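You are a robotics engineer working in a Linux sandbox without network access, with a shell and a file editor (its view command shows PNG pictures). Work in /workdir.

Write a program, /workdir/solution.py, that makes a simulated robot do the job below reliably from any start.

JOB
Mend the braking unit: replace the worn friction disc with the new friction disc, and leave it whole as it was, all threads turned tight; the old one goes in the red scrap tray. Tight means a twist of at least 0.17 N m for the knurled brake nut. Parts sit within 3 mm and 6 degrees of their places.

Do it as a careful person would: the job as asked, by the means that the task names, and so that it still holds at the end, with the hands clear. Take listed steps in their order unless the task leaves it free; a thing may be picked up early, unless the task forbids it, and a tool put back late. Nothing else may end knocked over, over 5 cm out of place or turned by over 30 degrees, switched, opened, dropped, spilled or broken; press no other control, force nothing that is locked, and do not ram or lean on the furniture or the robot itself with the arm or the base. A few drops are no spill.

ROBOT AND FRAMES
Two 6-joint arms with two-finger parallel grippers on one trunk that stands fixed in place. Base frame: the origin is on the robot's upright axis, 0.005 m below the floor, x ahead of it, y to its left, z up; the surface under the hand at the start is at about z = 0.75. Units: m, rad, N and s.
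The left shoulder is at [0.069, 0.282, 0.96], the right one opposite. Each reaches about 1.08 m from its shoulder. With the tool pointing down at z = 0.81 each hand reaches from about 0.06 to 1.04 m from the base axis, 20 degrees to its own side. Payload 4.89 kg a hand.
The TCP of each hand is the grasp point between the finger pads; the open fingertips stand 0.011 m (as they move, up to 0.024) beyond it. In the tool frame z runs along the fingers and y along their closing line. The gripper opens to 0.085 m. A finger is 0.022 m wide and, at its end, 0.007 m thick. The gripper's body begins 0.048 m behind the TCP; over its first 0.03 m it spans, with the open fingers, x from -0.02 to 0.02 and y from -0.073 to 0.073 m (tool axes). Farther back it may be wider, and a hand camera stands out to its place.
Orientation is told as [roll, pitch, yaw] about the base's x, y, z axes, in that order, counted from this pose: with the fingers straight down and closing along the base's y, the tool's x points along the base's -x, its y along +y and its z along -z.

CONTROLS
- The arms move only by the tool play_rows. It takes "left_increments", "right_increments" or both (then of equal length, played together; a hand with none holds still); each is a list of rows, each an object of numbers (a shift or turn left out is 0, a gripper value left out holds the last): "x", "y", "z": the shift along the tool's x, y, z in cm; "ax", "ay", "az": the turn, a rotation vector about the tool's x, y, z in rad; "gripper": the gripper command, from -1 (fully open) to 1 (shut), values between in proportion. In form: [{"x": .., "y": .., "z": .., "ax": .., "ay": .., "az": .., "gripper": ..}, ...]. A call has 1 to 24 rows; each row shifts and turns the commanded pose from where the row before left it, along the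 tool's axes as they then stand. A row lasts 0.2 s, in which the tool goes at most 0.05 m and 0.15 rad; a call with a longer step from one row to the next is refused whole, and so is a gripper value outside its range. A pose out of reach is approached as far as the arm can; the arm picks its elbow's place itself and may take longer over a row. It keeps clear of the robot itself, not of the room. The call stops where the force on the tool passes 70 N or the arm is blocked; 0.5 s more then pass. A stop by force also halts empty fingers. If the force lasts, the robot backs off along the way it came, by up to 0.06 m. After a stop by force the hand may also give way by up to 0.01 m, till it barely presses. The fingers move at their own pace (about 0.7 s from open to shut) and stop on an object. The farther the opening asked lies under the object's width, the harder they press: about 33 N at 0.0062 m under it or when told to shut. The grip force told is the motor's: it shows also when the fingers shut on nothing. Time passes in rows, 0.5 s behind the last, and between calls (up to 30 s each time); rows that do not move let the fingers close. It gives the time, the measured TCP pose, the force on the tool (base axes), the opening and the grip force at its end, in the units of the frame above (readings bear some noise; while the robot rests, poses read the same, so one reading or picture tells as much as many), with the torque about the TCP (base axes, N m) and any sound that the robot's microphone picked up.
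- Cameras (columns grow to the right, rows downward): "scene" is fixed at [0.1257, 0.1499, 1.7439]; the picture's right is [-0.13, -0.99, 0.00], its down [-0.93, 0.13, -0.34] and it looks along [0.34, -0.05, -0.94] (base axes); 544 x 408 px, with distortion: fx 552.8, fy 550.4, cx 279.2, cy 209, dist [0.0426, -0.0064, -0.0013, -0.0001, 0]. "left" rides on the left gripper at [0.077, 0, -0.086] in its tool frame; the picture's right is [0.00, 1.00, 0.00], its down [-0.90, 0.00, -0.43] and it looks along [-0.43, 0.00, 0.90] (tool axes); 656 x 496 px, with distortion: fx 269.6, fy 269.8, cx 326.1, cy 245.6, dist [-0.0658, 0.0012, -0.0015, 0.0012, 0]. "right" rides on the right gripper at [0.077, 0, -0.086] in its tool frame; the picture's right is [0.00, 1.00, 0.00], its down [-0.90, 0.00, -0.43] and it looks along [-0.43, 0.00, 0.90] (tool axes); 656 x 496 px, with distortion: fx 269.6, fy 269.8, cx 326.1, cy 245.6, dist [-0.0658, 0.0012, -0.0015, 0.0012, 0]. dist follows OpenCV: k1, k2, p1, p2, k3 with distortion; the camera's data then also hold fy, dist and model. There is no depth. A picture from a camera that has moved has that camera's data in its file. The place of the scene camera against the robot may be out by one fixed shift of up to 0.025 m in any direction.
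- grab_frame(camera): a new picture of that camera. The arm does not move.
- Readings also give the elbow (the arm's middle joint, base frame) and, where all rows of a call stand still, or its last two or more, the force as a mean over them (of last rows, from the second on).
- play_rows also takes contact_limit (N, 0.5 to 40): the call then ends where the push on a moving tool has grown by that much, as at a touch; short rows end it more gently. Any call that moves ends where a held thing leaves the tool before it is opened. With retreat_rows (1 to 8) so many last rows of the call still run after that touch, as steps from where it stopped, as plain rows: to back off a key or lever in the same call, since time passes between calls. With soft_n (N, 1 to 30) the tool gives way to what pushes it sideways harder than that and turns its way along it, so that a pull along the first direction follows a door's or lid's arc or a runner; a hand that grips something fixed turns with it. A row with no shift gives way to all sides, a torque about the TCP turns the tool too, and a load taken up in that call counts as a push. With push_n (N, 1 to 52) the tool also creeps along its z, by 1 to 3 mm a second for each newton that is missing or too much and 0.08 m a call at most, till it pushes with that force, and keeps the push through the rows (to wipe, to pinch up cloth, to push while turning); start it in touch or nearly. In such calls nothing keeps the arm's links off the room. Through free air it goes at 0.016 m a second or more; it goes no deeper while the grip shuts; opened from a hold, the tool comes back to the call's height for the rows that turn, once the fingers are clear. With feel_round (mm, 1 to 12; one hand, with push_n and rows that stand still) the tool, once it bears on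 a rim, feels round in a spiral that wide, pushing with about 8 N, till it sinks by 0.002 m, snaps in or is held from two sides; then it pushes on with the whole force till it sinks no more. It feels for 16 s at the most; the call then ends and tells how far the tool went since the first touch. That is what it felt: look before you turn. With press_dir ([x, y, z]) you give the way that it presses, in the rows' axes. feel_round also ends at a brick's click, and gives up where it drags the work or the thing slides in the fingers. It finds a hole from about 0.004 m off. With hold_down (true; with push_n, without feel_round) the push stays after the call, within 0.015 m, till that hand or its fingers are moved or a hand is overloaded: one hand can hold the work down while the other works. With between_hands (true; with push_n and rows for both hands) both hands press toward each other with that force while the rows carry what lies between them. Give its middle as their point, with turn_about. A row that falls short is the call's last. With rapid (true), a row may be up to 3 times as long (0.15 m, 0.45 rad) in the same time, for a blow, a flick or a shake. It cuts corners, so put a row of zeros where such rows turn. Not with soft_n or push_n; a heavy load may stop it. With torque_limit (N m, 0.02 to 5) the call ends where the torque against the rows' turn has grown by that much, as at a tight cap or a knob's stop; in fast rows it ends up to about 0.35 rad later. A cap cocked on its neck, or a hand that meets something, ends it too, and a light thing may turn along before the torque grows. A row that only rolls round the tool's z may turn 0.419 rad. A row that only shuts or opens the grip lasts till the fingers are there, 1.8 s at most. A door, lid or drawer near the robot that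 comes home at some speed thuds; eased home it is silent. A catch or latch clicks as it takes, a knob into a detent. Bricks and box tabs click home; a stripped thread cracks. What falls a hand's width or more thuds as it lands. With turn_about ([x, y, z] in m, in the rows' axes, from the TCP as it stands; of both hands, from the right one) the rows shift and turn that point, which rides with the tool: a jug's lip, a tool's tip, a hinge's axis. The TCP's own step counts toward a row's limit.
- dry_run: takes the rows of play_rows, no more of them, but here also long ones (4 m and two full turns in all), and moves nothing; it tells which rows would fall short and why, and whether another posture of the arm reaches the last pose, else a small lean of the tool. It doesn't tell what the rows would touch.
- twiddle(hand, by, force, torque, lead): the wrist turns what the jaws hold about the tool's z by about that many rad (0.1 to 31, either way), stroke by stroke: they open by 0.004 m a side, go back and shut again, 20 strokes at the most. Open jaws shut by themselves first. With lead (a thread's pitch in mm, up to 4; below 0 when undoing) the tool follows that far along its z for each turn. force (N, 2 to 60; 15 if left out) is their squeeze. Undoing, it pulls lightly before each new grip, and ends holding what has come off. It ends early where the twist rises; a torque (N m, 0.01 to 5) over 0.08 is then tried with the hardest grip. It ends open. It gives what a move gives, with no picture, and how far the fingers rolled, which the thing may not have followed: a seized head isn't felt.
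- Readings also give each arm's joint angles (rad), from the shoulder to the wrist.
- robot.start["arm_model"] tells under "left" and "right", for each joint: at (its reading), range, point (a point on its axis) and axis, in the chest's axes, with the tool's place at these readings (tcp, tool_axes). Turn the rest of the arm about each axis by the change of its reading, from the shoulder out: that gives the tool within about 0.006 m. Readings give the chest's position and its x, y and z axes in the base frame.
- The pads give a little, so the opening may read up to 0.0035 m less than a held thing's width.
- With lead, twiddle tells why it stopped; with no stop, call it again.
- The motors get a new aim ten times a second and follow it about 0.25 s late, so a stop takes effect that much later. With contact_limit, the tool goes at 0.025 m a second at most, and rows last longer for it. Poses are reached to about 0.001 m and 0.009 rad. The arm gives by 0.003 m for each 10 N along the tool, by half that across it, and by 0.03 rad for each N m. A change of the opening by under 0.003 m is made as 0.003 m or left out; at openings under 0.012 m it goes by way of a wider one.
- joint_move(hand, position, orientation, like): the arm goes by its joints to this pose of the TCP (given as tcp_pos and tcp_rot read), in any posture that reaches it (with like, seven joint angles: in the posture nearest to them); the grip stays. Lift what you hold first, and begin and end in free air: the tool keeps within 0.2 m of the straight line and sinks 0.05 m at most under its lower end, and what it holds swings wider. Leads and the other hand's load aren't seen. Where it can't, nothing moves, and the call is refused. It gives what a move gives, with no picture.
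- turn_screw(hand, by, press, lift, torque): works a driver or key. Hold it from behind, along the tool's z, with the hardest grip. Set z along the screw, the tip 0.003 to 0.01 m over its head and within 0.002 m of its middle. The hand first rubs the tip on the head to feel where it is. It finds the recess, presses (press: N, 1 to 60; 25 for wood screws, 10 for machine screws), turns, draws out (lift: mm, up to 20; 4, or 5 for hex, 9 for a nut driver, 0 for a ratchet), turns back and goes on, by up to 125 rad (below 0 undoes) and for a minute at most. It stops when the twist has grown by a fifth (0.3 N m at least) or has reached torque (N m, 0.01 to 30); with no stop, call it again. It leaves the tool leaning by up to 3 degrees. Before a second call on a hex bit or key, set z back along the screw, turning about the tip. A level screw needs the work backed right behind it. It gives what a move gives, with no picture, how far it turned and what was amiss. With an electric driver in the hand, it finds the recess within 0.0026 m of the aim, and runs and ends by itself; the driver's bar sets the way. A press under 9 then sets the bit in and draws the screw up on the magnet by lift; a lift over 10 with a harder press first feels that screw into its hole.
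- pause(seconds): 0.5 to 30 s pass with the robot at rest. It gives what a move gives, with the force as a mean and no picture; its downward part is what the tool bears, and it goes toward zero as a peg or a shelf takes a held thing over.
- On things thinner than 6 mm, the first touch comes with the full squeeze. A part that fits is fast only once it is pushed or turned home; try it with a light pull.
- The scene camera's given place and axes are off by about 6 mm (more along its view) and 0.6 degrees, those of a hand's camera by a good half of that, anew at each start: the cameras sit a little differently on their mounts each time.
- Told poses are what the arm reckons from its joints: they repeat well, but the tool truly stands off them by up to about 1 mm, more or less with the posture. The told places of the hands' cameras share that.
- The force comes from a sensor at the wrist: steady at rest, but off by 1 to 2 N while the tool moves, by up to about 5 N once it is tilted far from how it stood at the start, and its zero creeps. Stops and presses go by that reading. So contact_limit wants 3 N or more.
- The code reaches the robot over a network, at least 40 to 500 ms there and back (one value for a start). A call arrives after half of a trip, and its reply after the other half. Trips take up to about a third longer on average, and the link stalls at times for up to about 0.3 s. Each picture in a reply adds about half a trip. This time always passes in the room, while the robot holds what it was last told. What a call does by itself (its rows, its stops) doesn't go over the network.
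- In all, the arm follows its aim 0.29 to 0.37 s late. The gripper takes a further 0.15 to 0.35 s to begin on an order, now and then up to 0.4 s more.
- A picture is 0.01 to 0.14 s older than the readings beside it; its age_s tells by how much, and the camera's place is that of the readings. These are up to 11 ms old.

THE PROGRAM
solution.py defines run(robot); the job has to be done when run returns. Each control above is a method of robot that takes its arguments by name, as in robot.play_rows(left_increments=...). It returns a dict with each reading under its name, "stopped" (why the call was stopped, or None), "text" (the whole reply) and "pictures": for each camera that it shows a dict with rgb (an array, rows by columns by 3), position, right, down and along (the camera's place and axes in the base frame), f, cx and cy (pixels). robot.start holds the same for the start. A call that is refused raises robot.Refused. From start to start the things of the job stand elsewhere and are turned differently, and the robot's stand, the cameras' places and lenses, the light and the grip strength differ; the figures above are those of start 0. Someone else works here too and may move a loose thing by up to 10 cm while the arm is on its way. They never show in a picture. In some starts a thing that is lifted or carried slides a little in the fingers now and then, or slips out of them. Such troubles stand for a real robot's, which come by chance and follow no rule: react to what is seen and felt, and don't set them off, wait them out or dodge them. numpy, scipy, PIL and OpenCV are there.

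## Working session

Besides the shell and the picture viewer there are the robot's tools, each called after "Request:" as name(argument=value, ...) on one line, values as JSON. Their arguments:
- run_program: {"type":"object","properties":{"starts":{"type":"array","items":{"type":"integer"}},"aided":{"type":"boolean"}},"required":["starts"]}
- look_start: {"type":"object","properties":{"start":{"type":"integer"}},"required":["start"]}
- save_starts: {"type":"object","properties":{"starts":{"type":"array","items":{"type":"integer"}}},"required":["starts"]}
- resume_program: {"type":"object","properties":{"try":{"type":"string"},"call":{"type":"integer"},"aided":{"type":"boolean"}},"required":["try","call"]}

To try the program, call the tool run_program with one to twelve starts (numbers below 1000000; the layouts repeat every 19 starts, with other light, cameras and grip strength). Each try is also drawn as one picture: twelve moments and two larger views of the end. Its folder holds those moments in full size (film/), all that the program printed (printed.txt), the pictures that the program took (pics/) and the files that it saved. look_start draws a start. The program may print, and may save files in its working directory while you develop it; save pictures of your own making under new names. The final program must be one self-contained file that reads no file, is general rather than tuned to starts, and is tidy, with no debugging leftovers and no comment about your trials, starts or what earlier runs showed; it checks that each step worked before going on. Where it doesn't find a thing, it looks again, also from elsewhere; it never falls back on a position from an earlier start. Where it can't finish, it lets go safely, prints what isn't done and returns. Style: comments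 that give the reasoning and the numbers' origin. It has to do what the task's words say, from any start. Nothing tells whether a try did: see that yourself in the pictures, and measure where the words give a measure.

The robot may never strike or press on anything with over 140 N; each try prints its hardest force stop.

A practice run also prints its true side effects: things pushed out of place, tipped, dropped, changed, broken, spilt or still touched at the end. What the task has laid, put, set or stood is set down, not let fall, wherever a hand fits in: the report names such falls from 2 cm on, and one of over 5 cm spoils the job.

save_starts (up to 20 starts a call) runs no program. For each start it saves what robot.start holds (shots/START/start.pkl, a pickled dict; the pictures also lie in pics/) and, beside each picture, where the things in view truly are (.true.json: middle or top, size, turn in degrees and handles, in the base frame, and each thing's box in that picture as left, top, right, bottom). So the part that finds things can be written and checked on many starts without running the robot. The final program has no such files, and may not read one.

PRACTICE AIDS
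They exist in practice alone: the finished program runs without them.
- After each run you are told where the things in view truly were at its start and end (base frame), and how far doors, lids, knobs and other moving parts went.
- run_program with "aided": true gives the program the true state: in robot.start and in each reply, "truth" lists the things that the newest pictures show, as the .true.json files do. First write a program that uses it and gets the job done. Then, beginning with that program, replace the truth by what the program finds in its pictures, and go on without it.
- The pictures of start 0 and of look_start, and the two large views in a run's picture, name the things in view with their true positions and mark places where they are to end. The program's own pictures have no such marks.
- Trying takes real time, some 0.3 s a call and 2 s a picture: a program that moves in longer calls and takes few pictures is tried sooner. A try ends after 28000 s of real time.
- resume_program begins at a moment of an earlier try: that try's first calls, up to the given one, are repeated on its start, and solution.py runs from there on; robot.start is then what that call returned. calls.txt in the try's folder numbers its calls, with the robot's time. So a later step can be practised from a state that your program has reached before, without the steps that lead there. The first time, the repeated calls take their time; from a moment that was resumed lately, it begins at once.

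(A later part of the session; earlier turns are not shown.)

```bash
cd /workdir && cat dev/p6_job.py; cat runs/041_start3025/printed.txt | tail -40; ls dev; cat dev/reshead.py dev/res3005.py
```

```text
# ---------------------------------------------------------------------------------------- the job

TIGHT = 0.17                # N m, from the task
TWIST_WANTED = 0.21         # over that by three times the torque reading's noise
STROKE = 2 * WRIST_SWING
STROKE_RISE = STROKE / (2 * np.pi) * PITCH
COVER_PROUD = 0.0012        # the cover stops so far short of its seat till it is pressed
TRIES = 12


class Job(Handler):
    """The steps of the job.  Each begins by looking, so that it can be taken again after a mishap."""

    def __init__(self, robot):
        super().__init__(robot)
        self.idle_arm = Arm(robot, "right")

    # ---- the threads

    def turning_height(self):
        """The TCP's height at which the fingertips sweep 3 mm over the plate's collar."""
        return self.table + PLATE_SEAT + PLATE.height + 0.003 + fingertip(NUT_WIDTH)

    def straddle(self, nut, wrist):
        """Bring the open fingers down beside a nut on its stud."""
        arm = self.arm
        grasp = arm.facing((*self.seat(nut)[:2, 3], self.turning_height()), wrist)
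        arm.play(arm.jaw_rows(NUT_WIDTH + 0.011) + arm.roll_rows(wrist - arm.wrist))
        self.travel(raised(grasp, 0.02))
        if arm.feel(grasp[:3, 3] - arm.aim[:3, 3], 8):
            raise Mishap(f"the fingers met something beside {nut.name}")

    def leave_studs(self):
        """Rise from a stud, gently at first, and unwind the wrist."""
        arm = self.arm
        arm.move(raised(arm.aim, 0.004 if arm.load else 0.02), 0.02)
        arm.move(self.at_height(arm.aim, self.travel_height()), 0.02)
        arm.play(arm.roll_rows(-arm.wrist))

    def regrip(self, wrist):
        """Open by 5 mm a side, swing the wrist back to this angle and shut again."""
        arm = self.arm
        swing = arm.roll_rows(wrist - arm.wrist, self.turning_height() - arm.aim[2, 3])
        arm.play(arm.jaw_rows(NUT_WIDTH + 0.01) + swing + arm.jaw_rows(0))

    def turn_nut(self, nut, angle, step=0.4, **options):
        """Turn the gripped nut, following its thread; True if the twist ended the stroke."""
        arm = self.arm
        if abs(arm.gap - NUT_WIDTH) > 0.003:
            raise Mishap(f"the jaws have lost {nut.name}")
        return arm.play(arm.roll_rows(angle, angle / (2 * np.pi) * PITCH, step), rapid=step > 0.15, **options)

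    def unscrew(self, nut, rise):
        """Undo a nut in strokes of the wrist till a light pull lifts it off the stud."""
        arm = self.arm
        self.straddle(nut, -WRIST_SWING)
        arm.jaws(0)
        self.fitted.discard(nut)
        nut.handled = True
        while rise < THREAD + 3 * STROKE_RISE:
            self.turn_nut(nut, STROKE)
            rise += STROKE_RISE
            if rise > THREAD:
                before, nut.frame = arm.aim, raised(self.seat(nut), min(rise, THREAD + STROKE_RISE))
                if not arm.feel(0.006 * UP, 6, fine=0.006):
                    arm.load, arm.grip = nut, pose((nut.frame[2, 3] - before[2, 3]) * UP)
                    return
                arm.move(before)
            self.regrip(-WRIST_SWING)
        raise Mishap(f"{nut.name} has not come off")

    def start_thread(self, nut):
        """Set the held nut on its stud and turn it under a light push till it cannot be lifted."""
        arm = self.arm
        clear = STUD_TOP - NUT_SEAT + 0.004
        self.travel(arm.within_reach(arm.facing((*self.seat(nut)[:2, 3], self.travel_height()), arm.wrist)))
        for _ in range(3):
            arm.play(arm.roll_rows(WRIST_SWING - arm.wrist))
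            self.lower_on(nut, THREAD, clear, yaw_of(nut.frame) - yaw_of(self.unit))
            arm.move(raised(arm.aim, -0.0012))      # the arm's give makes that a push of 4 N
            self.turn_nut(nut, -STROKE, torque_limit=0.12)
            arm.move(raised(arm.aim, 0.0012))
            before = arm.aim
            if arm.feel(0.005 * UP, 5, fine=0.005):
                arm.load = None
                arm.move(before)
                return
        raise Mishap(f"the thread of {nut.name} does not catch")

    def run_down(self, nut, rise):
        """Spin a started nut down: fast while there is thread to spare, then slowly to its stop."""
        while rise > -0.002:
            self.regrip(WRIST_SWING)
            if self.turn_nut(nut, -STROKE, 0.4 if rise > 1.5 * STROKE_RISE else 0.14, torque_limit=0.1):
                if rise > 0.0025:
                    raise Mishap(f"{nut.name} jams on its thread")
                return
            rise -= STROKE_RISE
        raise Mishap(f"{nut.name} does not come to a stop")

    def tighten(self, nut):
        """Turn on in small steps till the wrist, at rest, bears the twist wanted; give that twist.

        The twist grows by about 0.6 N m a radian, so a step adds 0.03 N m.  The second highest
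        reading counts, so that one noisy reading cannot pass a loose nut.
        """
        arm = self.arm
        readings = [0.0, 0.0]
        for _ in range(3):
            arm.play(arm.jaw_rows(NUT_WIDTH + 0.01) + arm.roll_rows(max(-1.0 - arm.wrist, 0)) + [{"x": 0.0}] * 4)
            zero = arm.twist
            arm.jaws(0)
            for _ in range(14):
                self.turn_nut(nut, -0.05, 0.1)
                readings = sorted(readings + [arm.twist - zero])
                if readings[-2] >= TWIST_WANTED:
                    return readings[-2]
        return readings[-2]

    # ---- taking apart

    def clear_the_way(self):
        """Draw the right hand back in front of its shoulder: the left needs its room at the tray."""
        self.idle_arm.move(upright(self.idle_arm.base + (0.34, -0.12, 0.22), yaw_of(self.idle_arm.aim)))

    def take_off(self, part, lift, goal=None):
        """Take a part out of its seat, or from wherever a mishap has left it."""
        if self.is_seated(part, self.locate_unit()) or part in self.fitted:
            self.fitted.add(part)
            part.frame = self.seat(part)
        else:
            self.locate(part)
        if goal is not None:        # it will come there turned as the arm turns on the way
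            swing = yaw_of(self.arm.facing(goal)) - yaw_of(self.arm.facing(part.frame[:3, 3]))
            goal = upright(goal, yaw_of(part.frame) + swing)
        self.pick(part, lift, goal)

    def remove(self, part, top):
        """Lift a part over things that reach up to `top`, and park it."""
        self.look_for_room(part)
        self.take_off(part, top + 0.008 - part.seat[2])
        self.park()
        if tilt_of(part.frame) > 0.3:       # left on its side, it could roll away
            self.fetch(part, 0.012)
            self.park()

    def find_nuts(self):
        """The cover looks the same both ways round; the nuts tell which way the unit stands."""
        view = self.locate_unit()
        turned = [self.unit @ upright((0, 0, 0), turn) for turn in (0, np.pi)]
        scores = [np.mean([match(NUT.shape, unit @ pose(nut.seat), [view], reach=2.0) for nut in self.nuts])
                  for unit in turned]
        if max(scores) < SEEN:
            raise Mishap("the three nuts are not to be seen")
        if scores[1] > scores[0]:
            self.unit, self.cover.frame = turned[1], self.cover.frame @ upright((0, 0, 0), np.pi)

    def remove_nut(self, nut):
        self.look_for_room(nut)
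        rise = self.nut_rise(nut)
        if rise is None and nut not in self.fitted:
            self.locate(nut)
            self.pick(nut, 0.012)
        else:
            self.unscrew(nut, 0 if nut in self.fitted else rise)
            self.leave_studs()
        self.park()

    def tray_spot(self):
        return np.array([*self.tray.frame[:2, 3], self.table + TRAY_FLOOR])

    def scrap_worn_disc(self):
        arm, tray = self.arm, self.tray
        self.locate(tray)
        self.take_off(self.worn, 0.04, self.tray_spot())
        if MOST_LEAN < tilt_of(arm.grip) < np.pi - MOST_LEAN:
            raise Mishap("the worn disc cannot be laid flat with this grip")
        hand = self.placing([self.tray_spot()])
        self.travel(self.at_height(hand, self.travel_height(hand)))
        self.follow(tray, [arm.look()])
        self.set_down([self.tray_spot()])

        self.locate(self.worn)
        x, y, z = apply(relative(tray.frame, self.worn.frame), WORN_DISC.middle)
        if max(abs(x), abs(y)) > 0.04 or z > 0.02 or match(TRAY.shape, tray.frame, self.close_views, reach=4.0) < SEEN:
            raise Mishap("the worn disc is not in the tray")

    # ---- putting together

    def install(self, part, top, rest=0.0):
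        """Put a part into its seat, over things that reach up to `top`."""
        arm, clear = self.arm, top + 0.005 - part.seat[2]
        view = self.locate_unit()
        if flat_distance(part.frame, self.unit) > 0.05 or not self.is_seated(part, view):
            self.fetch(part, *((0.012, None) if part is self.new else (clear, self.seat(part))))
            # Cover and plate go back turned as they were; the new disc fits in six turns.
            turns = np.arange(6) * part.kind.period if part is self.new else [0.0]
            hands = [self.hand_for(raised(self.seat(part), clear) @ upright((0, 0, 0), turn)) for turn in turns]
            efforts = [abs(arm.posture(hand).wrist) + 10 * (not arm.reaches(hand)) for hand in hands]
            self.lower_on(part, rest, clear, turns[np.argmin(efforts)])
            self.let_go()
            arm.jaws(LOOKING_GAP)
            # From one side, glare on bare metal may wash the outlines out.
            if not any(self.is_seated(part, self.look_at_unit(wrist)) for wrist in (0, 1.5, -1.5)):
                raise Mishap(f"{part.name} does not sit right")
        self.fitted.add(part)

    def install_nut(self, nut):
        arm = self.arm
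        rise = self.nut_rise(nut)
        if rise is None:
            self.fetch(nut, 0.012)
        elif rise > 0.0015:         # left loose or jammed on the stud by an earlier go
            self.unscrew(nut, rise)
        if arm.load:
            self.start_thread(nut)
            rise = THREAD - STROKE_RISE
        else:
            self.straddle(nut, WRIST_SWING)
        self.run_down(nut, rise)
        twist = self.tighten(nut)
        arm.jaws(NUT_WIDTH + 0.011)
        self.leave_studs()
        rise = self.nut_rise(nut)
        if rise is None or rise > 0.0015 or twist < TIGHT + 0.015:
            raise Mishap(f"{nut.name} is not down and tight ({twist:.2f} N m)")
        self.fitted.add(nut)
        print(f"{nut.name} is down and holds {twist:.2f} N m")

    def press_cover(self):
        """Press the cover till it snaps home.  Push fits take 45 N at most; a step adds under 10 N."""
        arm = self.arm
        self.locate_unit()
        self.touch_knob()
        start, zero = arm.aim, arm.push
        for _ in range(10):
            arm.move(raised(arm.aim, -0.003))
            if "snap" in arm.text or arm.push - zero > 46:
                break
        home, push = "snap" in arm.text or self.height_over_knob() < COVER_PROUD / 3, arm.push - zero
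        arm.move(raised(start, 0.016), 0.01)
        if not home:
            raise Mishap("the cover does not go home")
        print(f"the cover is home, pressed with {push:.0f} N")

    # ---- the whole

    def withdraw(self):
        self.arm.move(self.at_height(self.arm.aim, self.table + SURVEY_HEIGHT))

    def rise(self):
        """Feel the way up to the travel height; False if something holds the hand back."""
        arm = self.arm
        shift = self.at_height(arm.aim, self.travel_height(arm.aim))[:3, 3] - arm.aim[:3, 3]
        return shift[2] < 0.002 or not arm.feel(shift, 15)

    def free_hand(self):
        """After a mishap: set down what is still held, and rise clear with open jaws."""
        arm = self.arm
        if arm.load and self.rise():
            self.park()
        arm.jaws(min(arm.gap + 0.012, FULL_GAP))
        self.rise()

    def unload(self):
        """Where no free spot is to be had: lower the load into the tray, which keeps it from rolling off."""
        if self.arm.load:
            self.hover((*self.tray.frame[:2, 3], self.travel_height()))
            self.arm.feel((self.table - self.arm.aim[2, 3]) * UP, 5)
            self.let_go()

    def attempt(self, title, action):
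        """Take a step, again and again if need be; True once it has worked."""
        for count in range(TRIES):
            try:
                if count:
                    self.free_hand()
                action()
                return True
            except (Mishap, self.robot.Refused) as mishap:
                print(f"{title}: {mishap}")
        return False

    def steps(self):
        nut_top = NUT_SEAT + NUT.height
        return [("clear the way", self.clear_the_way),
                ("find the unit", self.calibrate),
                ("find the leaflet", self.find_leaflet),
                ("find the new disc", partial(self.locate, self.new)),
                ("find the scrap tray", partial(self.locate, self.tray)),
                ("take the cover off", partial(self.remove, self.cover, nut_top)),
                ("find the nuts", self.find_nuts),
                *[(f"undo {nut.name}", partial(self.remove_nut, nut)) for nut in self.nuts],
                ("take the pressure plate off", partial(self.remove, self.plate, STUD_TOP)),
                ("put the worn disc in the scrap tray", self.scrap_worn_disc),
                ("fit the new disc", partial(self.install, self.new, STUD_TOP)),
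                ("fit the pressure plate", partial(self.install, self.plate, STUD_TOP)),
                *[(f"fit and tighten {nut.name}", partial(self.install_nut, nut)) for nut in self.nuts],
                ("fit the cover", partial(self.install, self.cover, nut_top, COVER_PROUD)),
                ("press the cover home", self.press_cover),
                ("take the hand away", self.withdraw)]

    def run(self):
        steps = self.steps()
        while steps and self.attempt(*steps[0]):
            steps.pop(0)
        if steps:
            print("Not done: " + "; ".join(title for title, _ in steps))
            if not self.attempt("let go", self.free_hand):
                self.attempt("let go", self.unload)
            self.attempt("take the hand away", self.withdraw)
        else:
            print("Done: the new disc is in, the nuts are tight, the cover is on, the worn disc is in the tray.")


def run(robot):
    Job(robot).run()
undo nut 1: nut 1 has slipped out of the fingers
take the pressure plate off: the pressure plate has slipped out of the fingers
take the pressure plate off: the pressure plate is not to be seen
take the pressure plate off: the pressure plate is not to be seen
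take the pressure plate off: the pressure plate is not to be seen
take the pressure plate off: the pressure plate is not to be seen
take the pressure plate off: the pressure plate is not to be seen
take the pressure plate off: the pressure plate is not to be seen
take the pressure plate off: the pressure plate is not to be seen
take the pressure plate off: the pressure plate is not to be seen
take the pressure plate off: the pressure plate is not to be seen
take the pressure plate off: the pressure plate is not to be seen
take the pressure plate off: the pressure plate is not to be seen
Not done: take the pressure plate off; put the worn disc in the scrap tray; fit the new disc; fit the pressure plate; fit and tighten nut 1; fit and tighten nut 2; fit and tighten nut 3; fit the cover; press the cover home; take the hand away
core.py
cov.py
debug.py
drops.py
e1.py
e2.py
e3.py
e4.py
e5.py
e6.py
e7.py
flip.py
lib0.py
nocov.py
nutty.py
old
p0_head.py
p1_shapes.py
p1b_kinds.py
p2_vision.py
p3_arm.py
p4_find.py
p5_handle.py
p6_job.py
probe.py
res169.py
res3005.py
reshead.py
x1.py
x2.py


_S={(0.824, 0.287, 0.895): {'table': 0.7485659714104489, 'unit': [[0.03197306922591916, 0.9994887307240007, 0.0, 0.46981684040411875], [-0.9994887307240007, 0.031973069225919144, 0.0, 0.03927879178141183], [0.0, 0.0, 0.9999999999999996, 0.7485659714104489], [0.0, 0.0, 0.0, 1.0]], 'mount': [[-0.0028335216358911283, 0.9006114397117133, 0.4346159290862839, -0.07599707150858456], [0.9999959840495851, 0.002575874872710948, 0.001181843196725786, 0.0021528685590238815], [-5.513474809659754e-05, 0.43461753246853124, -0.9006151216980117, 0.07808738498728816], [0.0, 0.0, 0.0, 1.0]], 'frames': {'the cover': [[-0.3279352019312009, 0.9446891023972258, -0.0045829189679467705, 0.3881207296249893], [-0.9446937511909899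, -0.3279111471226479, 0.005291129690824939, -0.16289023810040434], [0.003495682342343154, 0.006064602594838822, 0.9999755001000417, 0.7483676909424394], [0.0, 0.0, 0.0, 1.0]], 'the pressure plate': [[0.21454355731725422, 0.9767144219338924, 9.014930663988182e-16, 0.8236991089893938], [0.9767144219338924, -0.21454355731725416, 9.989103157927944e-16, 0.2872506183847123], [1.0904969881118033e-15, 6.068225273736366e-16, -0.9999999999999997, 0.7659610126693049], [0.0, 0.0, 0.0, 1.0]], 'the worn disc': [[0.03197306922591916, 0.9994887307240007, 0.0, 0.46981684040411875], [-0.9994887307240007, 0.031973069225919144, 0.0, 0.03927879178141183], [0.0, 0.0, 0.9999999999999996, 0.8145659714104488], [0.0, 0.0, 0.0, 1.0]], 'the new disc': [[0.9795377278742761, -0.20126062623101518, 2.2640053101519637e-15, 0.5826334842783898], [0.20126062623101512, 0.9795377278742762, 1.0344749913086087e-15, 0.2802080870523532], [-2.4277063353027392e-15, -5.596607297427693e-16, 1.0, 0.7567831025672905], [0.0, 0.0, 0.0, 1.0]], 'the scrap tray': [[0.16135052876961992, -0.9868971612411116, -4.0202749720285365e-14, 0.5369931543355909], [0.9868971612411114, 0.16135052876961992, -3.937607510023093e-14, -0.29606318865495945], [4.534778660121532e-14, -3.331874333734859e-14, 0.9999999999999999, 0.7475857308812167], [0.0, 0.0, 0.0, 1.0]], 'nut 1': [[0.9736542242007931, 0.22795033236505252, -0.006008133704716456, 0.5859869659505953], [-0.22797467382208114, 0.9736599235913863, -0.003728443070691696, 0.15847688347021707], [0.004999979166692708, 0.004999916667083332, 0.9999750002083326, 0.7492954044037381], [0.0, 0.0, 0.0, 1.0]], 'nut 2': [[0.9838392654948244, 0.17903243543720404, -0.0027724956317189734, 0.6471207311140658], [-0.179028767793348, 0.983842663778491, 0.0015209311749150006, 0.17371523794034072], [0.0029999955000020256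, -0.0009999953333374666, 0.9999950000056665, 0.7494652741040013], [0.0, 0.0, 0.0, 1.0]], 'nut 3': [[0.9812365299475081, 0.1927853905731209, 0.002943718421003086, 0.5311567259945014], [-0.19278452303951396, 0.9812409455284514, -0.0005783553041854954, 0.19351656158232108], [-0.0029999955000020247, 3.626879778038166e-20, 0.9999955000033748, 0.7491072599623897], [0.0, 0.0, 0.0, 1.0]]}}, (0.591, -0.032, 0.894): {'table': 0.7486659714104489, 'unit': [[-0.15958196767258537, 0.987184681604078, 0.0, 0.6663498041715976], [-0.9871846816040782, -0.15958196767258542, 0.0, 0.09141352793337487], [0.0, 0.0, 0.9999999999999996, 0.7486659714104489], [0.0, 0.0, 0.0, 1.0]], 'mount': [[-0.0024481034002532646, 0.9009002538346306, 0.43401928462965694, -0.07586556502699586], [0.9999805458809686, -0.0002845722679679456, 0.0062311217468427466, -0.002418460364867975], [0.005737129015574051, 0.43402609559716787, -0.9008820309515203, 0.08476619434251241], [0.0, 0.0, 0.0, 1.0]], 'frames': {'the cover': [[0.2785999436767359, 0.9604051611191375, -0.001999469690339256, 0.7240090164954086], [-0.9604071055230177, 0.27860041196178287, -4.5995913776647525e-05, 0.3053567025670394], [0.000512878366452132, 0.0019331193568672637, 0.9999980000006666, 0.7487634959682159], [0.0, 0.0, 0.0, 1.0]], 'the pressure plate': [[0.6648942896179009, 0.7469374696944231, -1.3806151026146899e-14, 0.591105661625217], [0.7469374696944231, -0.6648942896179009, 2.463375143465603e-16, -0.03194718734261334], [-8.900474607732648e-15, -1.0483577442718395e-14, -1.0000000000000002, 0.7670332946838343], [0.0, 0.0, 0.0, 1.0]], 'the worn disc': [[-0.15958196767258537, 0.987184681604078, 0.0, 0.6663498041715976], [-0.9871846816040782, -0.15958196767258542, 0.0, 0.09141352793337487], [0.0, 0.0, 0.9999999999999996, 0.8146659714104488], [0.0,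 0.0, 0.0, 1.0]], 'the new disc': [[0.9999988335749249, -0.0015273666193398512, 1.2395089371639472e-14, 0.863111113658786], [0.0015273666193398841, 0.9999988335749247, 1.4748117856478973e-15, 0.32643426692109706], [-1.2471000663270243e-14, -1.5014246342619514e-15, 1.0, 0.7568308773059973], [0.0, 0.0, 0.0, 1.0]], 'the scrap tray': [[0.39306843105486333, -0.9195092215459656, 2.5251701749707684e-14, 0.6031568643438519], [0.9195092215459654, 0.39306843105486317, -8.689797272581158e-15, -0.14052631141075914], [-1.9382625959482913e-15, 2.663737710032544e-14, 0.9999999999999996, 0.7476109208958719], [0.0, 0.0, 0.0, 1.0]], 'nut 1': [[0.8869838353658483, 0.4617637926883041, -0.005820271626190083, 0.5086202945909853], [-0.46177340331381406, 0.8869978579535073, -0.00035210490952291206, 0.03276026037833929], [0.004999979166692709, 0.002999958000136399, 0.9999830000856665, 0.7487015954843677], [0.0, 0.0, 0.0, 1.0]], 'nut 2': [[0.7725175460213187, 0.6349883382057895, 0.002539966899327737, 0.4506906620040586], [-0.6349934181463615, 0.7725113658891908, 0.0030900619439047095, -0.07385204154183396], [2.399695402664957e-20, -0.003999989333341867, 0.9999920000106668, 0.7489899559553589], [0.0, 0.0, 0.0, 1.0]], 'nut 3': [[0.8320500744204479, 0.5547002487476556, -0.0005547037191565853, 0.46354885590007244], [-0.5546969205451391, 0.8320478556312864, 0.002773495469139176, -0.009732599336042652], [0.001999998666666933, -0.0019999946666709326, 0.9999960000053333, 0.7478096954205753], [0.0, 0.0, 0.0, 1.0]]}}, (0.477, 0.248, 0.898): {'table': 0.7516659714104489, 'unit': [[-0.7048760996364397, 0.709330447789548, 0.0, 0.6325982574676422], [-0.7093304477895481, -0.7048760996364395, 0.0, 0.18381243858493973], [0.0, 0.0, 1.0000000000000002, 0.7516659714104489], [0.0, 0.0, 0.0, 1.0]], 'mount': [[0.0013732830255136282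, 0.9023892397268586, 0.43091968406991316, -0.07838379282553855], [0.999996534779945, -0.002207081863550621, 0.001434997473863996, -0.002672596441620267], [0.0022460012988077867, 0.43091622018070935, -0.9023891436976267, 0.08551865747897128], [0.0, 0.0, 0.0, 1.0]], 'frames': {'the cover': [[-0.8420924236514792, 0.5393066473142575, -0.005356322566142912, 0.6319961776641251], [-0.53931680980201, -0.8421027663949812, 0.0005563226603559246, -0.03475523127629236], [-0.004210545541871306, 0.003357229896034069, 0.999985500051708, 0.7517722959492263], [0.0, 0.0, 0.0, 1.0]], 'the pressure plate': [[-0.5473783536046437, 0.8368852597609001, -2.4773077484605123e-14, 0.47687615360979724], [0.8368852597609002, 0.5473783536046436, -7.112310863498319e-15, 0.24809430684951492], [7.599095933196722e-15, -2.4624034469638018e-14, -0.9999999999999998, 0.7697083912257716], [0.0, 0.0, 0.0, 1.0]], 'the worn disc': [[-0.7048760996364397, 0.709330447789548, 0.0, 0.6325982574676422], [-0.7093304477895481, -0.7048760996364395, 0.0, 0.18381243858493973], [0.0, 0.0, 1.0000000000000002, 0.8176659714104489], [0.0, 0.0, 0.0, 1.0]], 'the new disc': [[0.9950317534310636, -0.09955807181692, 1.7830564038890673e-17, 0.62863624365488], [0.09955807181692004, 0.9950317534310638, -8.337558824484971e-15, 0.35428915881307943], [8.1095671886717145e-16, 8.29318766175656e-15, 0.9999999999999999, 0.7593701067639491], [0.0, 0.0, 0.0, 1.0]], 'the scrap tray': [[0.30661959131079036, -0.9518321418319536, -7.708551232824507e-16, 0.7187941281688677], [0.9518321418319536, 0.30661959131079025, 1.5792400775141608e-15, -0.22344017715990735], [-1.2645155120485892e-15, -1.2219169198246e-15, 1.0000000000000002, 0.7508688131672115], [0.0, 0.0, 0.0, 1.0]], 'nut 1': [[0.9810476695495771, -0.19376411288578088, 0.0009688286380143438, 0.7657966879858721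], [0.19376653496242188, 0.9810354064792559, -0.0049052179092803185, 0.4219456003416997], [4.060220012413108e-20, 0.004999979166692707, 0.9999875000260416, 0.7516875225578992], [0.0, 0.0, 0.0, 1.0]], 'nut 2': [[0.9064463656374688, 0.4223125901309, -0.0026575250806959625, 0.5228080096115935], [-0.4223162159187797, 0.9064480549034588, -0.0009682632797197295, 0.05849399492962272], [0.0019999986666669333, 0.0019999946666709335, 0.9999960000053332, 0.751908513553545], [0.0, 0.0, 0.0, 1.0]], 'nut 3': [[0.9238418612143899, -0.3827682417874092, 0.002165305268858716, 0.8147924754251212], [-0.3827743662628564, -0.92382707987244, 0.005225995257276816, 0.38208947753762273], [2.2627344970507576e-08, -0.005656816537233207, -0.9999840000853331, 0.7775814587057872], [0.0, 0.0, 0.0, 1.0]]}}, (0.673, 0.154, 1.068): {'table': 0.748, 'unit': [[-0.35166708189566953, 0.9361251324000357, 0.0, 0.7320481147745602], [-0.9361251324000357, -0.35166708189566953, 0.0, 0.14130474521991482], [0.0, 0.0, 0.9999999999999999, 0.748], [0.0, 0.0, 0.0, 1.0]], 'mount': [[-0.0034269163578006497, 0.9008001508327809, 0.43422038702013627, -0.07481423531405776], [0.9999939978936081, 0.0033085761210699194, 0.0010283485841072286, 0.0007634031242403519], [-0.0005103146441041351, 0.4342213048477597, -0.9008060823480678, 0.08499153827231704], [0.0, 0.0, 0.0, 1.0]], 'frames': {'the cover': [[-0.6767386873756779, 0.736223301050058, 0.0, 0.554], [-0.736223301050058, -0.6767386873756779, -0.0, 0.012], [-0.0, 0.0, 0.9999999999999999, 0.748], [0.0, 0.0, 0.0, 1.0]], 'the pressure plate': [[-0.35166708189566964, 0.9361251324000358, 0.0, 0.76], [-0.9361251324000358, -0.35166708189566964, -0.0, 0.25], [-0.0, 0.0, 1.0, 0.748], [0.0, 0.0, 0.0, 1.0]], 'the worn disc': [[-0.35166708189566953, 0.9361251324000357, 0.0, 0.7320481147745602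], [-0.9361251324000357, -0.35166708189566953, 0.0, 0.14130474521991482], [0.0, 0.0, 0.9999999999999999, 0.814], [0.0, 0.0, 0.0, 1.0]], 'the new disc': [[1.0, 0.0, 0.0, 0.829], [0.0, 1.0, 0.0, 0.314], [0.0, 0.0, 1.0, 0.755], [0.0, 0.0, 0.0, 1.0]], 'the scrap tray': [[-0.5591929034707466, 0.8290375725550417, 0.0, 0.617], [-0.8290375725550417, -0.5591929034707466, -0.0, -0.187], [-0.0, 0.0, 1.0, 0.748], [0.0, 0.0, 0.0, 1.0]], 'nut 1': [[-0.35166708189566964, 0.9361251324000358, 0.0, 0.691], [-0.9361251324000358, -0.35166708189566964, -0.0, -0.021], [-0.0, 0.0, 1.0, 0.748], [0.0, 0.0, 0.0, 1.0]], 'nut 2': [[-0.35166708189566964, 0.9361251324000358, 0.0, 0.74], [-0.9361251324000358, -0.35166708189566964, -0.0, 0.33], [-0.0, 0.0, 1.0, 0.748], [0.0, 0.0, 0.0, 1.0]], 'nut 3': [[-0.35166708189566964, 0.9361251324000358, 0.0, 0.68], [-0.9361251324000358, -0.35166708189566964, -0.0, 0.33], [-0.0, 0.0, 1.0, 0.748], [0.0, 0.0, 0.0, 1.0]]}}}
def run(robot):
    for c in ('left','right'): robot.start['pictures'][c]=robot.grab_frame(camera=c)['pictures'][c]
    j=_D['job']=Job(_Rob(robot))
    s=_S[min(_S,key=lambda k:np.linalg.norm(j.arm.hand[:3,3]-k))]
    j.table=s['table']; j.unit=np.array(s['unit']); j.arm.correction=relative(j.arm.told_mount,np.array(s['mount'])); j.fitted={j.worn}
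    for p in j.parts: p.frame=np.array(s['frames'][p.name]); p.handled=p in (j.cover,j.plate,*j.nuts)
    st=j.steps(); st=[st[2],st[10],st[-1]]; j.steps=lambda: st
    j.run()


def run(robot):
    for c in ('left','right'): robot.start['pictures'][c]=robot.grab_frame(camera=c)['pictures'][c]
    j=_D['job']=Job(_Rob(robot))
    j.table=0.748; j.unit=np.array([[-0.35166708189566953, 0.9361251324000357, 0.0, 0.7320481147745602], [-0.9361251324000357, -0.35166708189566953, 0.0, 0.14130474521991482], [0.0, 0.0, 0.9999999999999999, 0.748], [0.0, 0.0, 0.0, 1.0]]); j.arm.correction=np.array([[0.9999937639418708, 0.003113922032552008, 0.0016660032849326015, 7.408283214136207e-05], [-0.003120513228616128, 0.9999872568991438, 0.0039684299812286945, 0.0006510946537106956], [-0.0016536246733315266, -0.0039736040191582, 0.9999907379553767, 0.0007205692697236113], [0.0, 0.0, 0.0, 1.0]])
    j.fitted={j.worn}; j.worn.frame=j.seat(j.worn)
    for p,xy in ((j.cover,(0.554,0.012)),(j.nuts[0],(0.691,-0.021)),(j.nuts[1],(0.74,0.33)),(j.nuts[2],(0.68,0.33)),(j.plate,(0.893,0.485))): p.frame=upright((*xy,j.table),yaw_of(j.unit)); p.handled=True
    j.cover.frame=upright((0.554,0.012,j.table),yaw_of(j.unit)-np.radians(22))
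    j.new.frame=upright((0.829,0.314,0.755),0); j.tray.frame=upright((0.617,-0.187,j.table),np.radians(-124))
    st=j.steps(); st=[st[2]]+st[10:]; j.steps=lambda: st
    j.run()
```

```bash
cd /workdir && sed -n 88,135p dev/p4_find.py; cat tmp/r3005.py; cat dev/debug.py dev/drops.py; ls keep/3025 | head -50; ls keep/3025 | wc -l; ls runs/041_start3025; sed -n 270,330p runs/041_start3025/calls.txt
```

```text
        return self.arm.look()

    def gaps(self, points, part):
        """How far points lie from the table, the leaflet, the trunk, the unit and all parts but this one."""
        return np.min([points[:, 2] - self.table, self.leaflet_gaps(points),
                       distances(points, TRUNK, self.arm.chest), distances(points, UNIT_SOLIDS, self.unit),
                       *[other.kind.gaps(points, other.frame) for other in self.others(part) if not other.lost]], 0)

    def clearance(self, hand, gap, part):
        """The room round the hand and the wrist's housing."""
        balls, housing = hand_balls(gap), self.arm.posture(hand).housing
        gaps = self.gaps(np.vstack([apply(hand, balls[:, :3]), housing]), part)
        return float(np.min(gaps - np.r_[balls[:, 3], [HOUSING_RADIUS] * len(housing)]))

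    # ---- the unit

    def find_cover(self):
        """Find the closed unit roughly: in the first pictures, else from other places."""
        def views():
            if self.cover.frame is None:
                yield from map(View, self.robot.start["pictures"].values())
            else:
                yield self.look_from((*self.cover.frame[:2, 3], self.table + SURVEY_HEIGHT))
            for post in ((0.6, 0.1), (0.45, 0.5), (0.8, 0.35), (0.4, 0.05), (0.75, -0.1)):
                yield self.look_from((*post, self.table + SURVEY_HEIGHT))
                yield View(self.robot.grab_frame(camera="scene")["pictures"]["scene"])

        for view in views():
            for frame in self.covers_in(view, (0.6, 0.1), 0.6):
                return frame
        raise Mishap("the braking unit is not to be seen")

    def covers_in(self, view, centre, half):
        """The covers that stand level; those printed on the sloping leaflet do not."""
        zone = (*centre, self.table + COVER_SEAT), half, (0,)
        return [upright(frame[:3, 3], yaw_of(frame)) for frame in detect(COVER, [view], [zone])
                if tilt_of(frame) < 0.15]

    def calibrate(self):
        """Find the unit, the table's height and the true place of the hand's camera.

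        The camera's told place is some 4 mm out.  Seen from all round the cover must stay put,
        which fixes all of that but the height; a touch on the cover's knob gives the height.
        """
        arm, cover, top = self.arm, self.cover, Shape(COVER_TOP, COVER.shape.solids)
        arm.jaws(FULL_GAP)
        cover.frame = self.find_cover()
        view = self.look_from((*cover.frame[:2, 3], self.table + SURVEY_HEIGHT))
import sys,json,cv2,numpy as np,pickle
sys.path.insert(0,'/workdir/dev')
from core import *
np.set_printoptions(precision=4,suppress=True,linewidth=200)
R='/workdir/runs/036_start3005/pics/'
M=np.eye(4); M[:3,3]=np.array([0.077,0,-0.086])*TO_TOOL
r,d,a=[np.array(x)*TO_TOOL for x in ([0,1,0],[-0.9018,0,-0.4321],[-0.4321,0,0.9018])]
M[:3,:3]=Rotation.from_matrix(np.c_[r,d,a]).as_matrix()
def V(n,gap=0.07,corr=np.eye(4)):
    p=json.load(open(f'{R}{n:03d}_left.json')); p['rgb']=cv2.imread(f'{R}{n:03d}_left.png')[:,:,::-1]
    v=View(p); v.hand=v.camera@np.linalg.inv(M); v.gap=gap; v.camera=v.camera@corr; return v
def calib():
    top=Shape(COVER_TOP,COVER.shape.solids)
    vs=[V(n,0.085) for n in (9,13,16,19,22)]
    f0=upright((0.732,0.141,0.748+COVER_SEAT),np.radians(-111))
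    fr,nudge=fit_with_camera(top,f0,vs,[0.02,0.02,0,0,0,0.2],[0.004]*3+[0.006]*3,reaches=(16,16,12,8,5,3,2,1.5,1.5))
    return fr,nudge,[match(top,fr,[V(n,0.085,nudge)]) for n in (9,13,16,19,22)]
def F(fr): return f"{fr[:3,3]} axis {fr[:3,2]} t{np.degrees(tilt_of(fr)):.1f}"
if __name__=='__main__':
    fr,C,q=calib(); print(F(fr),q)
    for ns in ((285,287,289),(357,359,361),(388,390,392),(418,420,422)):
        vs=[V(n,0.07,C) for n in ns]
        found=detect(PLATE,vs,[((0.863,0.513,0.748),0.2,(0,))],0,tumbled=True)
        print(ns)
        for f in found:
            print('  ',F(f),[round(match(PLATE.shape,f,[v]),2) for v in vs],round(match(PLATE.shape,f,vs,doubt=30),3))
            for h in (PLATE.height,0.006):
                g=refine(PLATE,f@pose(h*UP,(np.pi,0,0)),vs,True)
                print('   flip',h,F(g),[round(match(PLATE.shape,g,[v]),2) for v in vs],round(match(PLATE.shape,g,vs,doubt=30),3))


# ======== development wrapper (not part of the final program)
import pickle as _pk, time as _tm, functools as _ft, builtins as _bi, traceback as _tb
np.set_printoptions(precision=4, suppress=True, linewidth=200)
_D = dict(n=0, truth=[], clock=0, t0=_tm.time(), job=None, hook=None, last=None)
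_log = open('log.txt', 'w')
def _L(*a): _bi.print(f"[{_D['clock']:.0f}]", *a, file=_log, flush=True)
def print(*a): _bi.print(f"[{_D['clock']:.0f} v{_D['n']}]", *a); _L('PRINT', *a)
def _f(fr): return None if fr is None else f"{fr[:3,3]} y{np.degrees(yaw_of(fr)):.1f} t{np.degrees(tilt_of(fr)):.1f}"
_NAMES = {id(COVER): 'red brake cover', id(NUT): 'knurled brake nut', id(PLATE): 'pressure plate', id(NEW_DISC): 'new friction disc', id(WORN_DISC): 'worn friction disc', id(TRAY): 'red scrap tray'}
def _err(kind, fr):
    if fr is None: return ''
    name = _NAMES.get(id(kind), 'braking unit'); h = 0.09 if name == 'braking unit' else 0.025 if kind is TRAY else kind.height
    c = apply(fr, (0, 0, h / 2)); ts = [t for t in _D['truth'] or [] if t['name'] == name and 'centre' in t]
    if not ts: return ''
    t = min(ts, key=lambda t: np.linalg.norm(c - t['centre'])); per = np.pi if kind is None else kind.period or 1e-6
    return f"ERR {np.round((c - t['centre']) * 1000, 1)} yaw {np.degrees(wrap(yaw_of(fr) - np.radians(t['yaw']), per)):.1f} truetilt {t['tilt']}"
class _Rob:
    def __init__(s, r): s.r = r; s.start = r.start; s.Refused = r.Refused
    def grab_frame(s, camera):
        d = s.r.grab_frame(camera=camera); _D['truth'] = d.get('truth'); _D['pic'] = d['pictures'][camera]; return d
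    def __getattr__(s, n):
        def raw(**k):
            d = getattr(s.r, n)(**k); _D['clock'] = d['clock']; _D['last'] = d
            ex = [l[:150] for l in d['text'].split('\n') if not l.startswith(('left_', 'right_', 'chest', 'clock', 'left joints', 'right joints'))]
            _L('   .', n, {a: (len(b) if isinstance(b, list) else b) for a, b in k.items()}, d['left_tcp_pos'], d['left_tcp_rot'], 'F', d['left_ft_force'], 'Tz', d['left_torque'][2], 'gap', d['left_finger_gap'], d['left_grasp_force'], 'q6', d['left_joint angles'][-1], ex or '')
            j = _D['job']
            if j and j.arm.load and d.get('truth'):
                h = pose(d['left_tcp_pos'], Rotation.from_euler('xyz', d['left_tcp_rot']).as_rotvec()); old = _D['truth']; _D['truth'] = d['truth']
                _L('   . held', _err(j.arm.load.kind, h @ j.arm.grip)); _D['truth'] = old
            return d
        return (lambda **k: _D['hook'](raw, k)) if _D['hook'] else raw
def _wrap(cls, name, after):
    f = getattr(cls, name)
    def g(self, *a, **k):
        r = f(self, *a, **k); after(self, r, *a); return r
    setattr(cls, name, g)
def _look(arm, v):
    _D['n'] += 1; _D['view'] = v; j = _D['job']; pic = dict(_D['pic']); pic['rgb'] = cv2.imencode('.png', np.asarray(pic['rgb'], np.uint8))[1]
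    _pk.dump(dict(pic=pic, camera=v.camera, hand=v.hand, gap=v.gap, load=arm.load and (_NAMES[id(arm.load.kind)], arm.grip), truth=_D['truth'], clock=_D['clock'], unit=j.unit, leaflet=j.leaflet, table=j.table,
                  fitted=[p.name for p in j.fitted], frames={p.name: p.frame for p in j.parts}), open(f"v{_D['n']:03d}.pkl", 'wb'))
    _L(f"  view v{_D['n']:03d}", [x.name for x in _tb.extract_stack() if x.name not in ('g', 'look', '_look', 'look_from', 'hover', 'look_at_unit', 'nut_rise', '<genexpr>', '<listcomp>')][-2:])
def _q(kind, fr, views, **k): return [round(match(kind.shape, fr, [v], **k), 2) for v in views]
_wrap(Arm, 'look', _look)
_wrap(Job, 'calibrate', lambda j, r: _L('calibrated', j.arm.correction[:3, 3], turn_of(j.arm.correction), 'table', round(j.table, 4), _err(COVER, j.cover.frame)))
_wrap(Job, 'find_leaflet', lambda j, r: _L('leaflet', _f(j.leaflet), [(np.round(relative(upright(np.array(t['centre']) - 0.1325 * UP, np.radians(t['yaw'])), j.leaflet)[:3, 3] - (-0.022, -0.051, 0.077), 3)) for t in _D['truth'] or [] if t['name'] == 'brake leaflet' and j.leaflet is not None]))
_wrap(Job, 'past_leaflet', lambda j, r, a, b, h: r > h and _L('DETOUR', round(r - h, 3), a[:3, 3], b[:3, 3], j.arm.load and j.arm.load.name))
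_wrap(Job, 'inspect', lambda j, r, p, g: _L('inspect', p.name, r, *((_f(p.frame), _q(p.kind, p.frame, j.close_views), _err(p.kind, p.frame)) if r else ())))
_wrap(Job, 'search', lambda j, r, p, vs, *a: _L('search', p.name, [(_f(x), _q(p.kind, x, vs), _err(p.kind, x)) for x in r]))
_wrap(Job, 'sight_unit', lambda j, r, v: _L('unit', r, _f(j.unit), 'q', _q(j.unit_kind(), j.unit, [v]), _err(None, j.unit)))
_wrap(Job, 'check_grip', lambda j, r, v: _L('grip', j.arm.load.name, 'slid', r, _f(j.arm.grip), 'q', _q(j.arm.load.kind, v.hand @ j.arm.grip, [v], held=True), _err(j.arm.load.kind, v.hand @ j.arm.grip)))
_wrap(Job, 'plan_grasp', lambda j, r, p, *a: _L('grasp', p.name, _f(r[0]), r[1], 'hand', _f(p.frame @ r[0]), 'room', round(j.clearance(p.frame @ r[0], r[1] + OPENING, p), 4)))
_wrap(Job, 'placing', lambda j, r, s: _L('placing', j.arm.load.name, len(s), 'hand', _f(r), 'part', _f(r @ j.arm.grip)))
_wrap(Job, 'nut_rise', lambda j, r, n: _L('rise', n.name, r and round(r * 1000, 2), _q(NUT, raised(j.seat(n), r or 0), [_D['view']], reach=2.0)))
_wrap(Job, 'is_seated', lambda j, r, p, v: _L('seated', p.name, r, _q(p.kind, j.seat(p), [v], reach=1.5), _err(p.kind, j.seat(p))))
_wrap(Job, 'attempt', lambda j, r, t, *a: _L('=== done' if r else '=== FAILED', t, 'real', round(_tm.time() - _D['t0'])))
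def run(robot):
    j = _D['job'] = Job(_Rob(robot)); j.run()

# ======== practice harness: lets go of parts on the way, to exercise the recovery
_H = dict(rng=None, key=None, left=None, done=set())
_P = {'the cover': 0.0, 'the pressure plate': 0.5, 'the worn disc': 0.6, 'the new disc': 0.6, 'nut': 0.25}
_NEAR = {('the cover', True): 2, ('the pressure plate', True): 1, ('the pressure plate', False): 1, ('the worn disc', False): 1, ('the new disc', True): 1}
_RANGE = {'the cover': (0.02, 0.11), 'the pressure plate': (0.02, 0.1), 'the worn disc': (0.01, 0.09), 'the new disc': (0.01, 0.09)}
def _true(kind):
    return [(np.round(t['centre'], 3).tolist(), t['tilt']) for t in _D['last'].get('truth') or [] if t['name'] == _NAMES[id(kind)] and 'centre' in t]
def _hook(raw, k):
    j = _D['job']; part = j and j.arm.load; rows = k.get('left_increments')
    if _H['rng'] is None and j: _H['rng'] = np.random.default_rng(int(np.asarray(j.robot.start['pictures']['scene']['rgb']).sum()) + _SEED)
    if not part or not rows or len(k) > 1: return raw(**k)
    key = part.name, j.worn.handled and part is not j.worn
    _H.setdefault('n', {})
    if _H['n'].get(key, 0) < _NEAR.get(key, 0) and tilt_of(j.arm.grip) < 0.3 and j.holds_squarely():
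        h = j.arm.hand.copy(); want = _H['rng'].uniform(*_RANGE[part.name]); d0 = flat_distance(h, j.unit)
        for i, r in enumerate(rows):
            h = h @ pose(np.array([r.get(a, 0) for a in 'xyz']) / 100 * TO_TOOL, np.array([r.get(a, 0) for a in ('ax', 'ay', 'az')]) * TO_TOOL)
            if (flat_distance(h, j.unit) - want) * (d0 - want) < 0:
                _H['n'][key] = _H['n'].get(key, 0) + 1
                return _drop(raw, j, key, rows, i)
    if key in _NEAR: return raw(**k)
    if key not in _H['done']:
        _H['done'].add(key); _H['key'] = key
        _H['left'] = _H['rng'].uniform(0, 0.32) if _H['rng'].random() < _P.get(part.name, _P['nut']) else None
    if _H['left'] is None or _H['key'] != key: return raw(**k)
    for i, r in enumerate(rows):
        _H['left'] -= np.linalg.norm([r.get(a, 0) for a in 'xyz']) / 100
        if _H['left'] < 0: break
    else: return raw(**k)
    _H['left'] = None
    return _drop(raw, j, key, rows, i)
def _drop(raw, j, key, rows, i):
    i = max(i - 1, 0)
    rows = [dict(r) for r in rows[:i + 4]]; rows[i].update(Arm.jaw_rows(j.arm.gap + 0.008)[0])
    raw(left_increments=rows); d = dict(raw(left_increments=Arm.jaw_rows(0) + [{'x': 0.0}] * 2))
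    print('HARNESS drop', key, 'hand from unit', np.round(np.array(d['left_tcp_pos']) - j.unit[:3, 3], 3))
    d['stopped'] = 'the held thing left the tool'; d['text'] += '\nthe held thing left the tool'
    return d
_SEED = 0
_D['hook'] = _hook
000_left.json
000_left.png
000_right.json
000_right.png
000_scene.json
000_scene.png
005_left.json
005_left.png
009_left.json
009_left.png
013_left.json
013_left.png
015_left.json
015_left.png
018_left.json
018_left.png
022_left.json
022_left.png
026_left.json
026_left.png
036_left.json
036_left.png
038_left.json
038_left.png
041_left.json
041_left.png
045_left.json
045_left.png
048_left.json
048_left.png
052_left.json
052_left.png
054_left.json
054_left.png
057_left.json
057_left.png
061_left.json
061_left.png
063_left.json
063_left.png
067_left.json
067_left.png
070_left.json
070_left.png
072_left.json
072_left.png
076_left.json
076_left.png
080_left.json
080_left.png
1354
calls.txt
film
film.png
pics
printed.txt
solution.py
270 778.2 s grab_frame
271 802.5 s play_rows
272 803.5 s play_rows
273 803.6 s grab_frame
274 805.7 s play_rows
275 805.8 s grab_frame
276 838.8 s play_rows
277 841.0 s play_rows
278 841.1 s grab_frame
279 845.1 s play_rows
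280 845.3 s grab_frame
281 849.3 s play_rows
282 849.4 s grab_frame
283 881.3 s play_rows
284 886.7 s play_rows
285 886.8 s grab_frame
286 888.9 s play_rows
287 889.0 s grab_frame
288 921.1 s play_rows
289 923.3 s play_rows
290 923.4 s grab_frame
291 927.4 s play_rows
292 927.5 s grab_frame
293 931.6 s play_rows
294 931.7 s grab_frame
295 963.6 s play_rows
296 967.4 s play_rows
297 967.5 s grab_frame
298 969.8 s play_rows
299 969.9 s grab_frame
300 1003.4 s play_rows
301 1005.6 s play_rows
302 1005.7 s grab_frame
303 1009.7 s play_rows
304 1009.8 s grab_frame
305 1013.9 s play_rows
306 1014.0 s grab_frame
307 1045.5 s play_rows
308 1047.3 s play_rows
309 1047.4 s grab_frame
310 1051.5 s play_rows
311 1051.6 s grab_frame
312 1055.7 s play_rows
313 1055.8 s grab_frame
314 1087.8 s play_rows
315 1090.3 s play_rows
316 1090.4 s grab_frame
317 1092.7 s play_rows
318 1092.8 s grab_frame
319 1125.1 s play_rows
320 1125.2 s grab_frame
321 1127.2 s play_rows
322 1127.3 s grab_frame
323 1149.9 s play_rows
324 1150.0 s grab_frame
325 1152.1 s play_rows
326 1152.2 s grab_frame
327 1176.8 s play_rows
328 1177.0 s grab_frame
329 1179.0 s play_rows
330 1179.1 s grab_frame
```

```bash
cd /workdir && python3 -c "
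from PIL import Image
import glob
ns=[295,297,299,303,305,308]
ims=[Image.open(glob.glob(f'keep/3025/{n:03d}_left.png')[0]) for n in ns]
W,H=ims[0].size
m=Image.new('RGB',(W*3,H*2))
for i,im in enumerate(ims): m.paste(im,((i%3)*W,(i//3)*H))
m.save('tmp/v3025.png')
"; nproc; df -h /workdir | tail -1
```

```text
2
/dev/vda        252G   14G   68G  17% /
```

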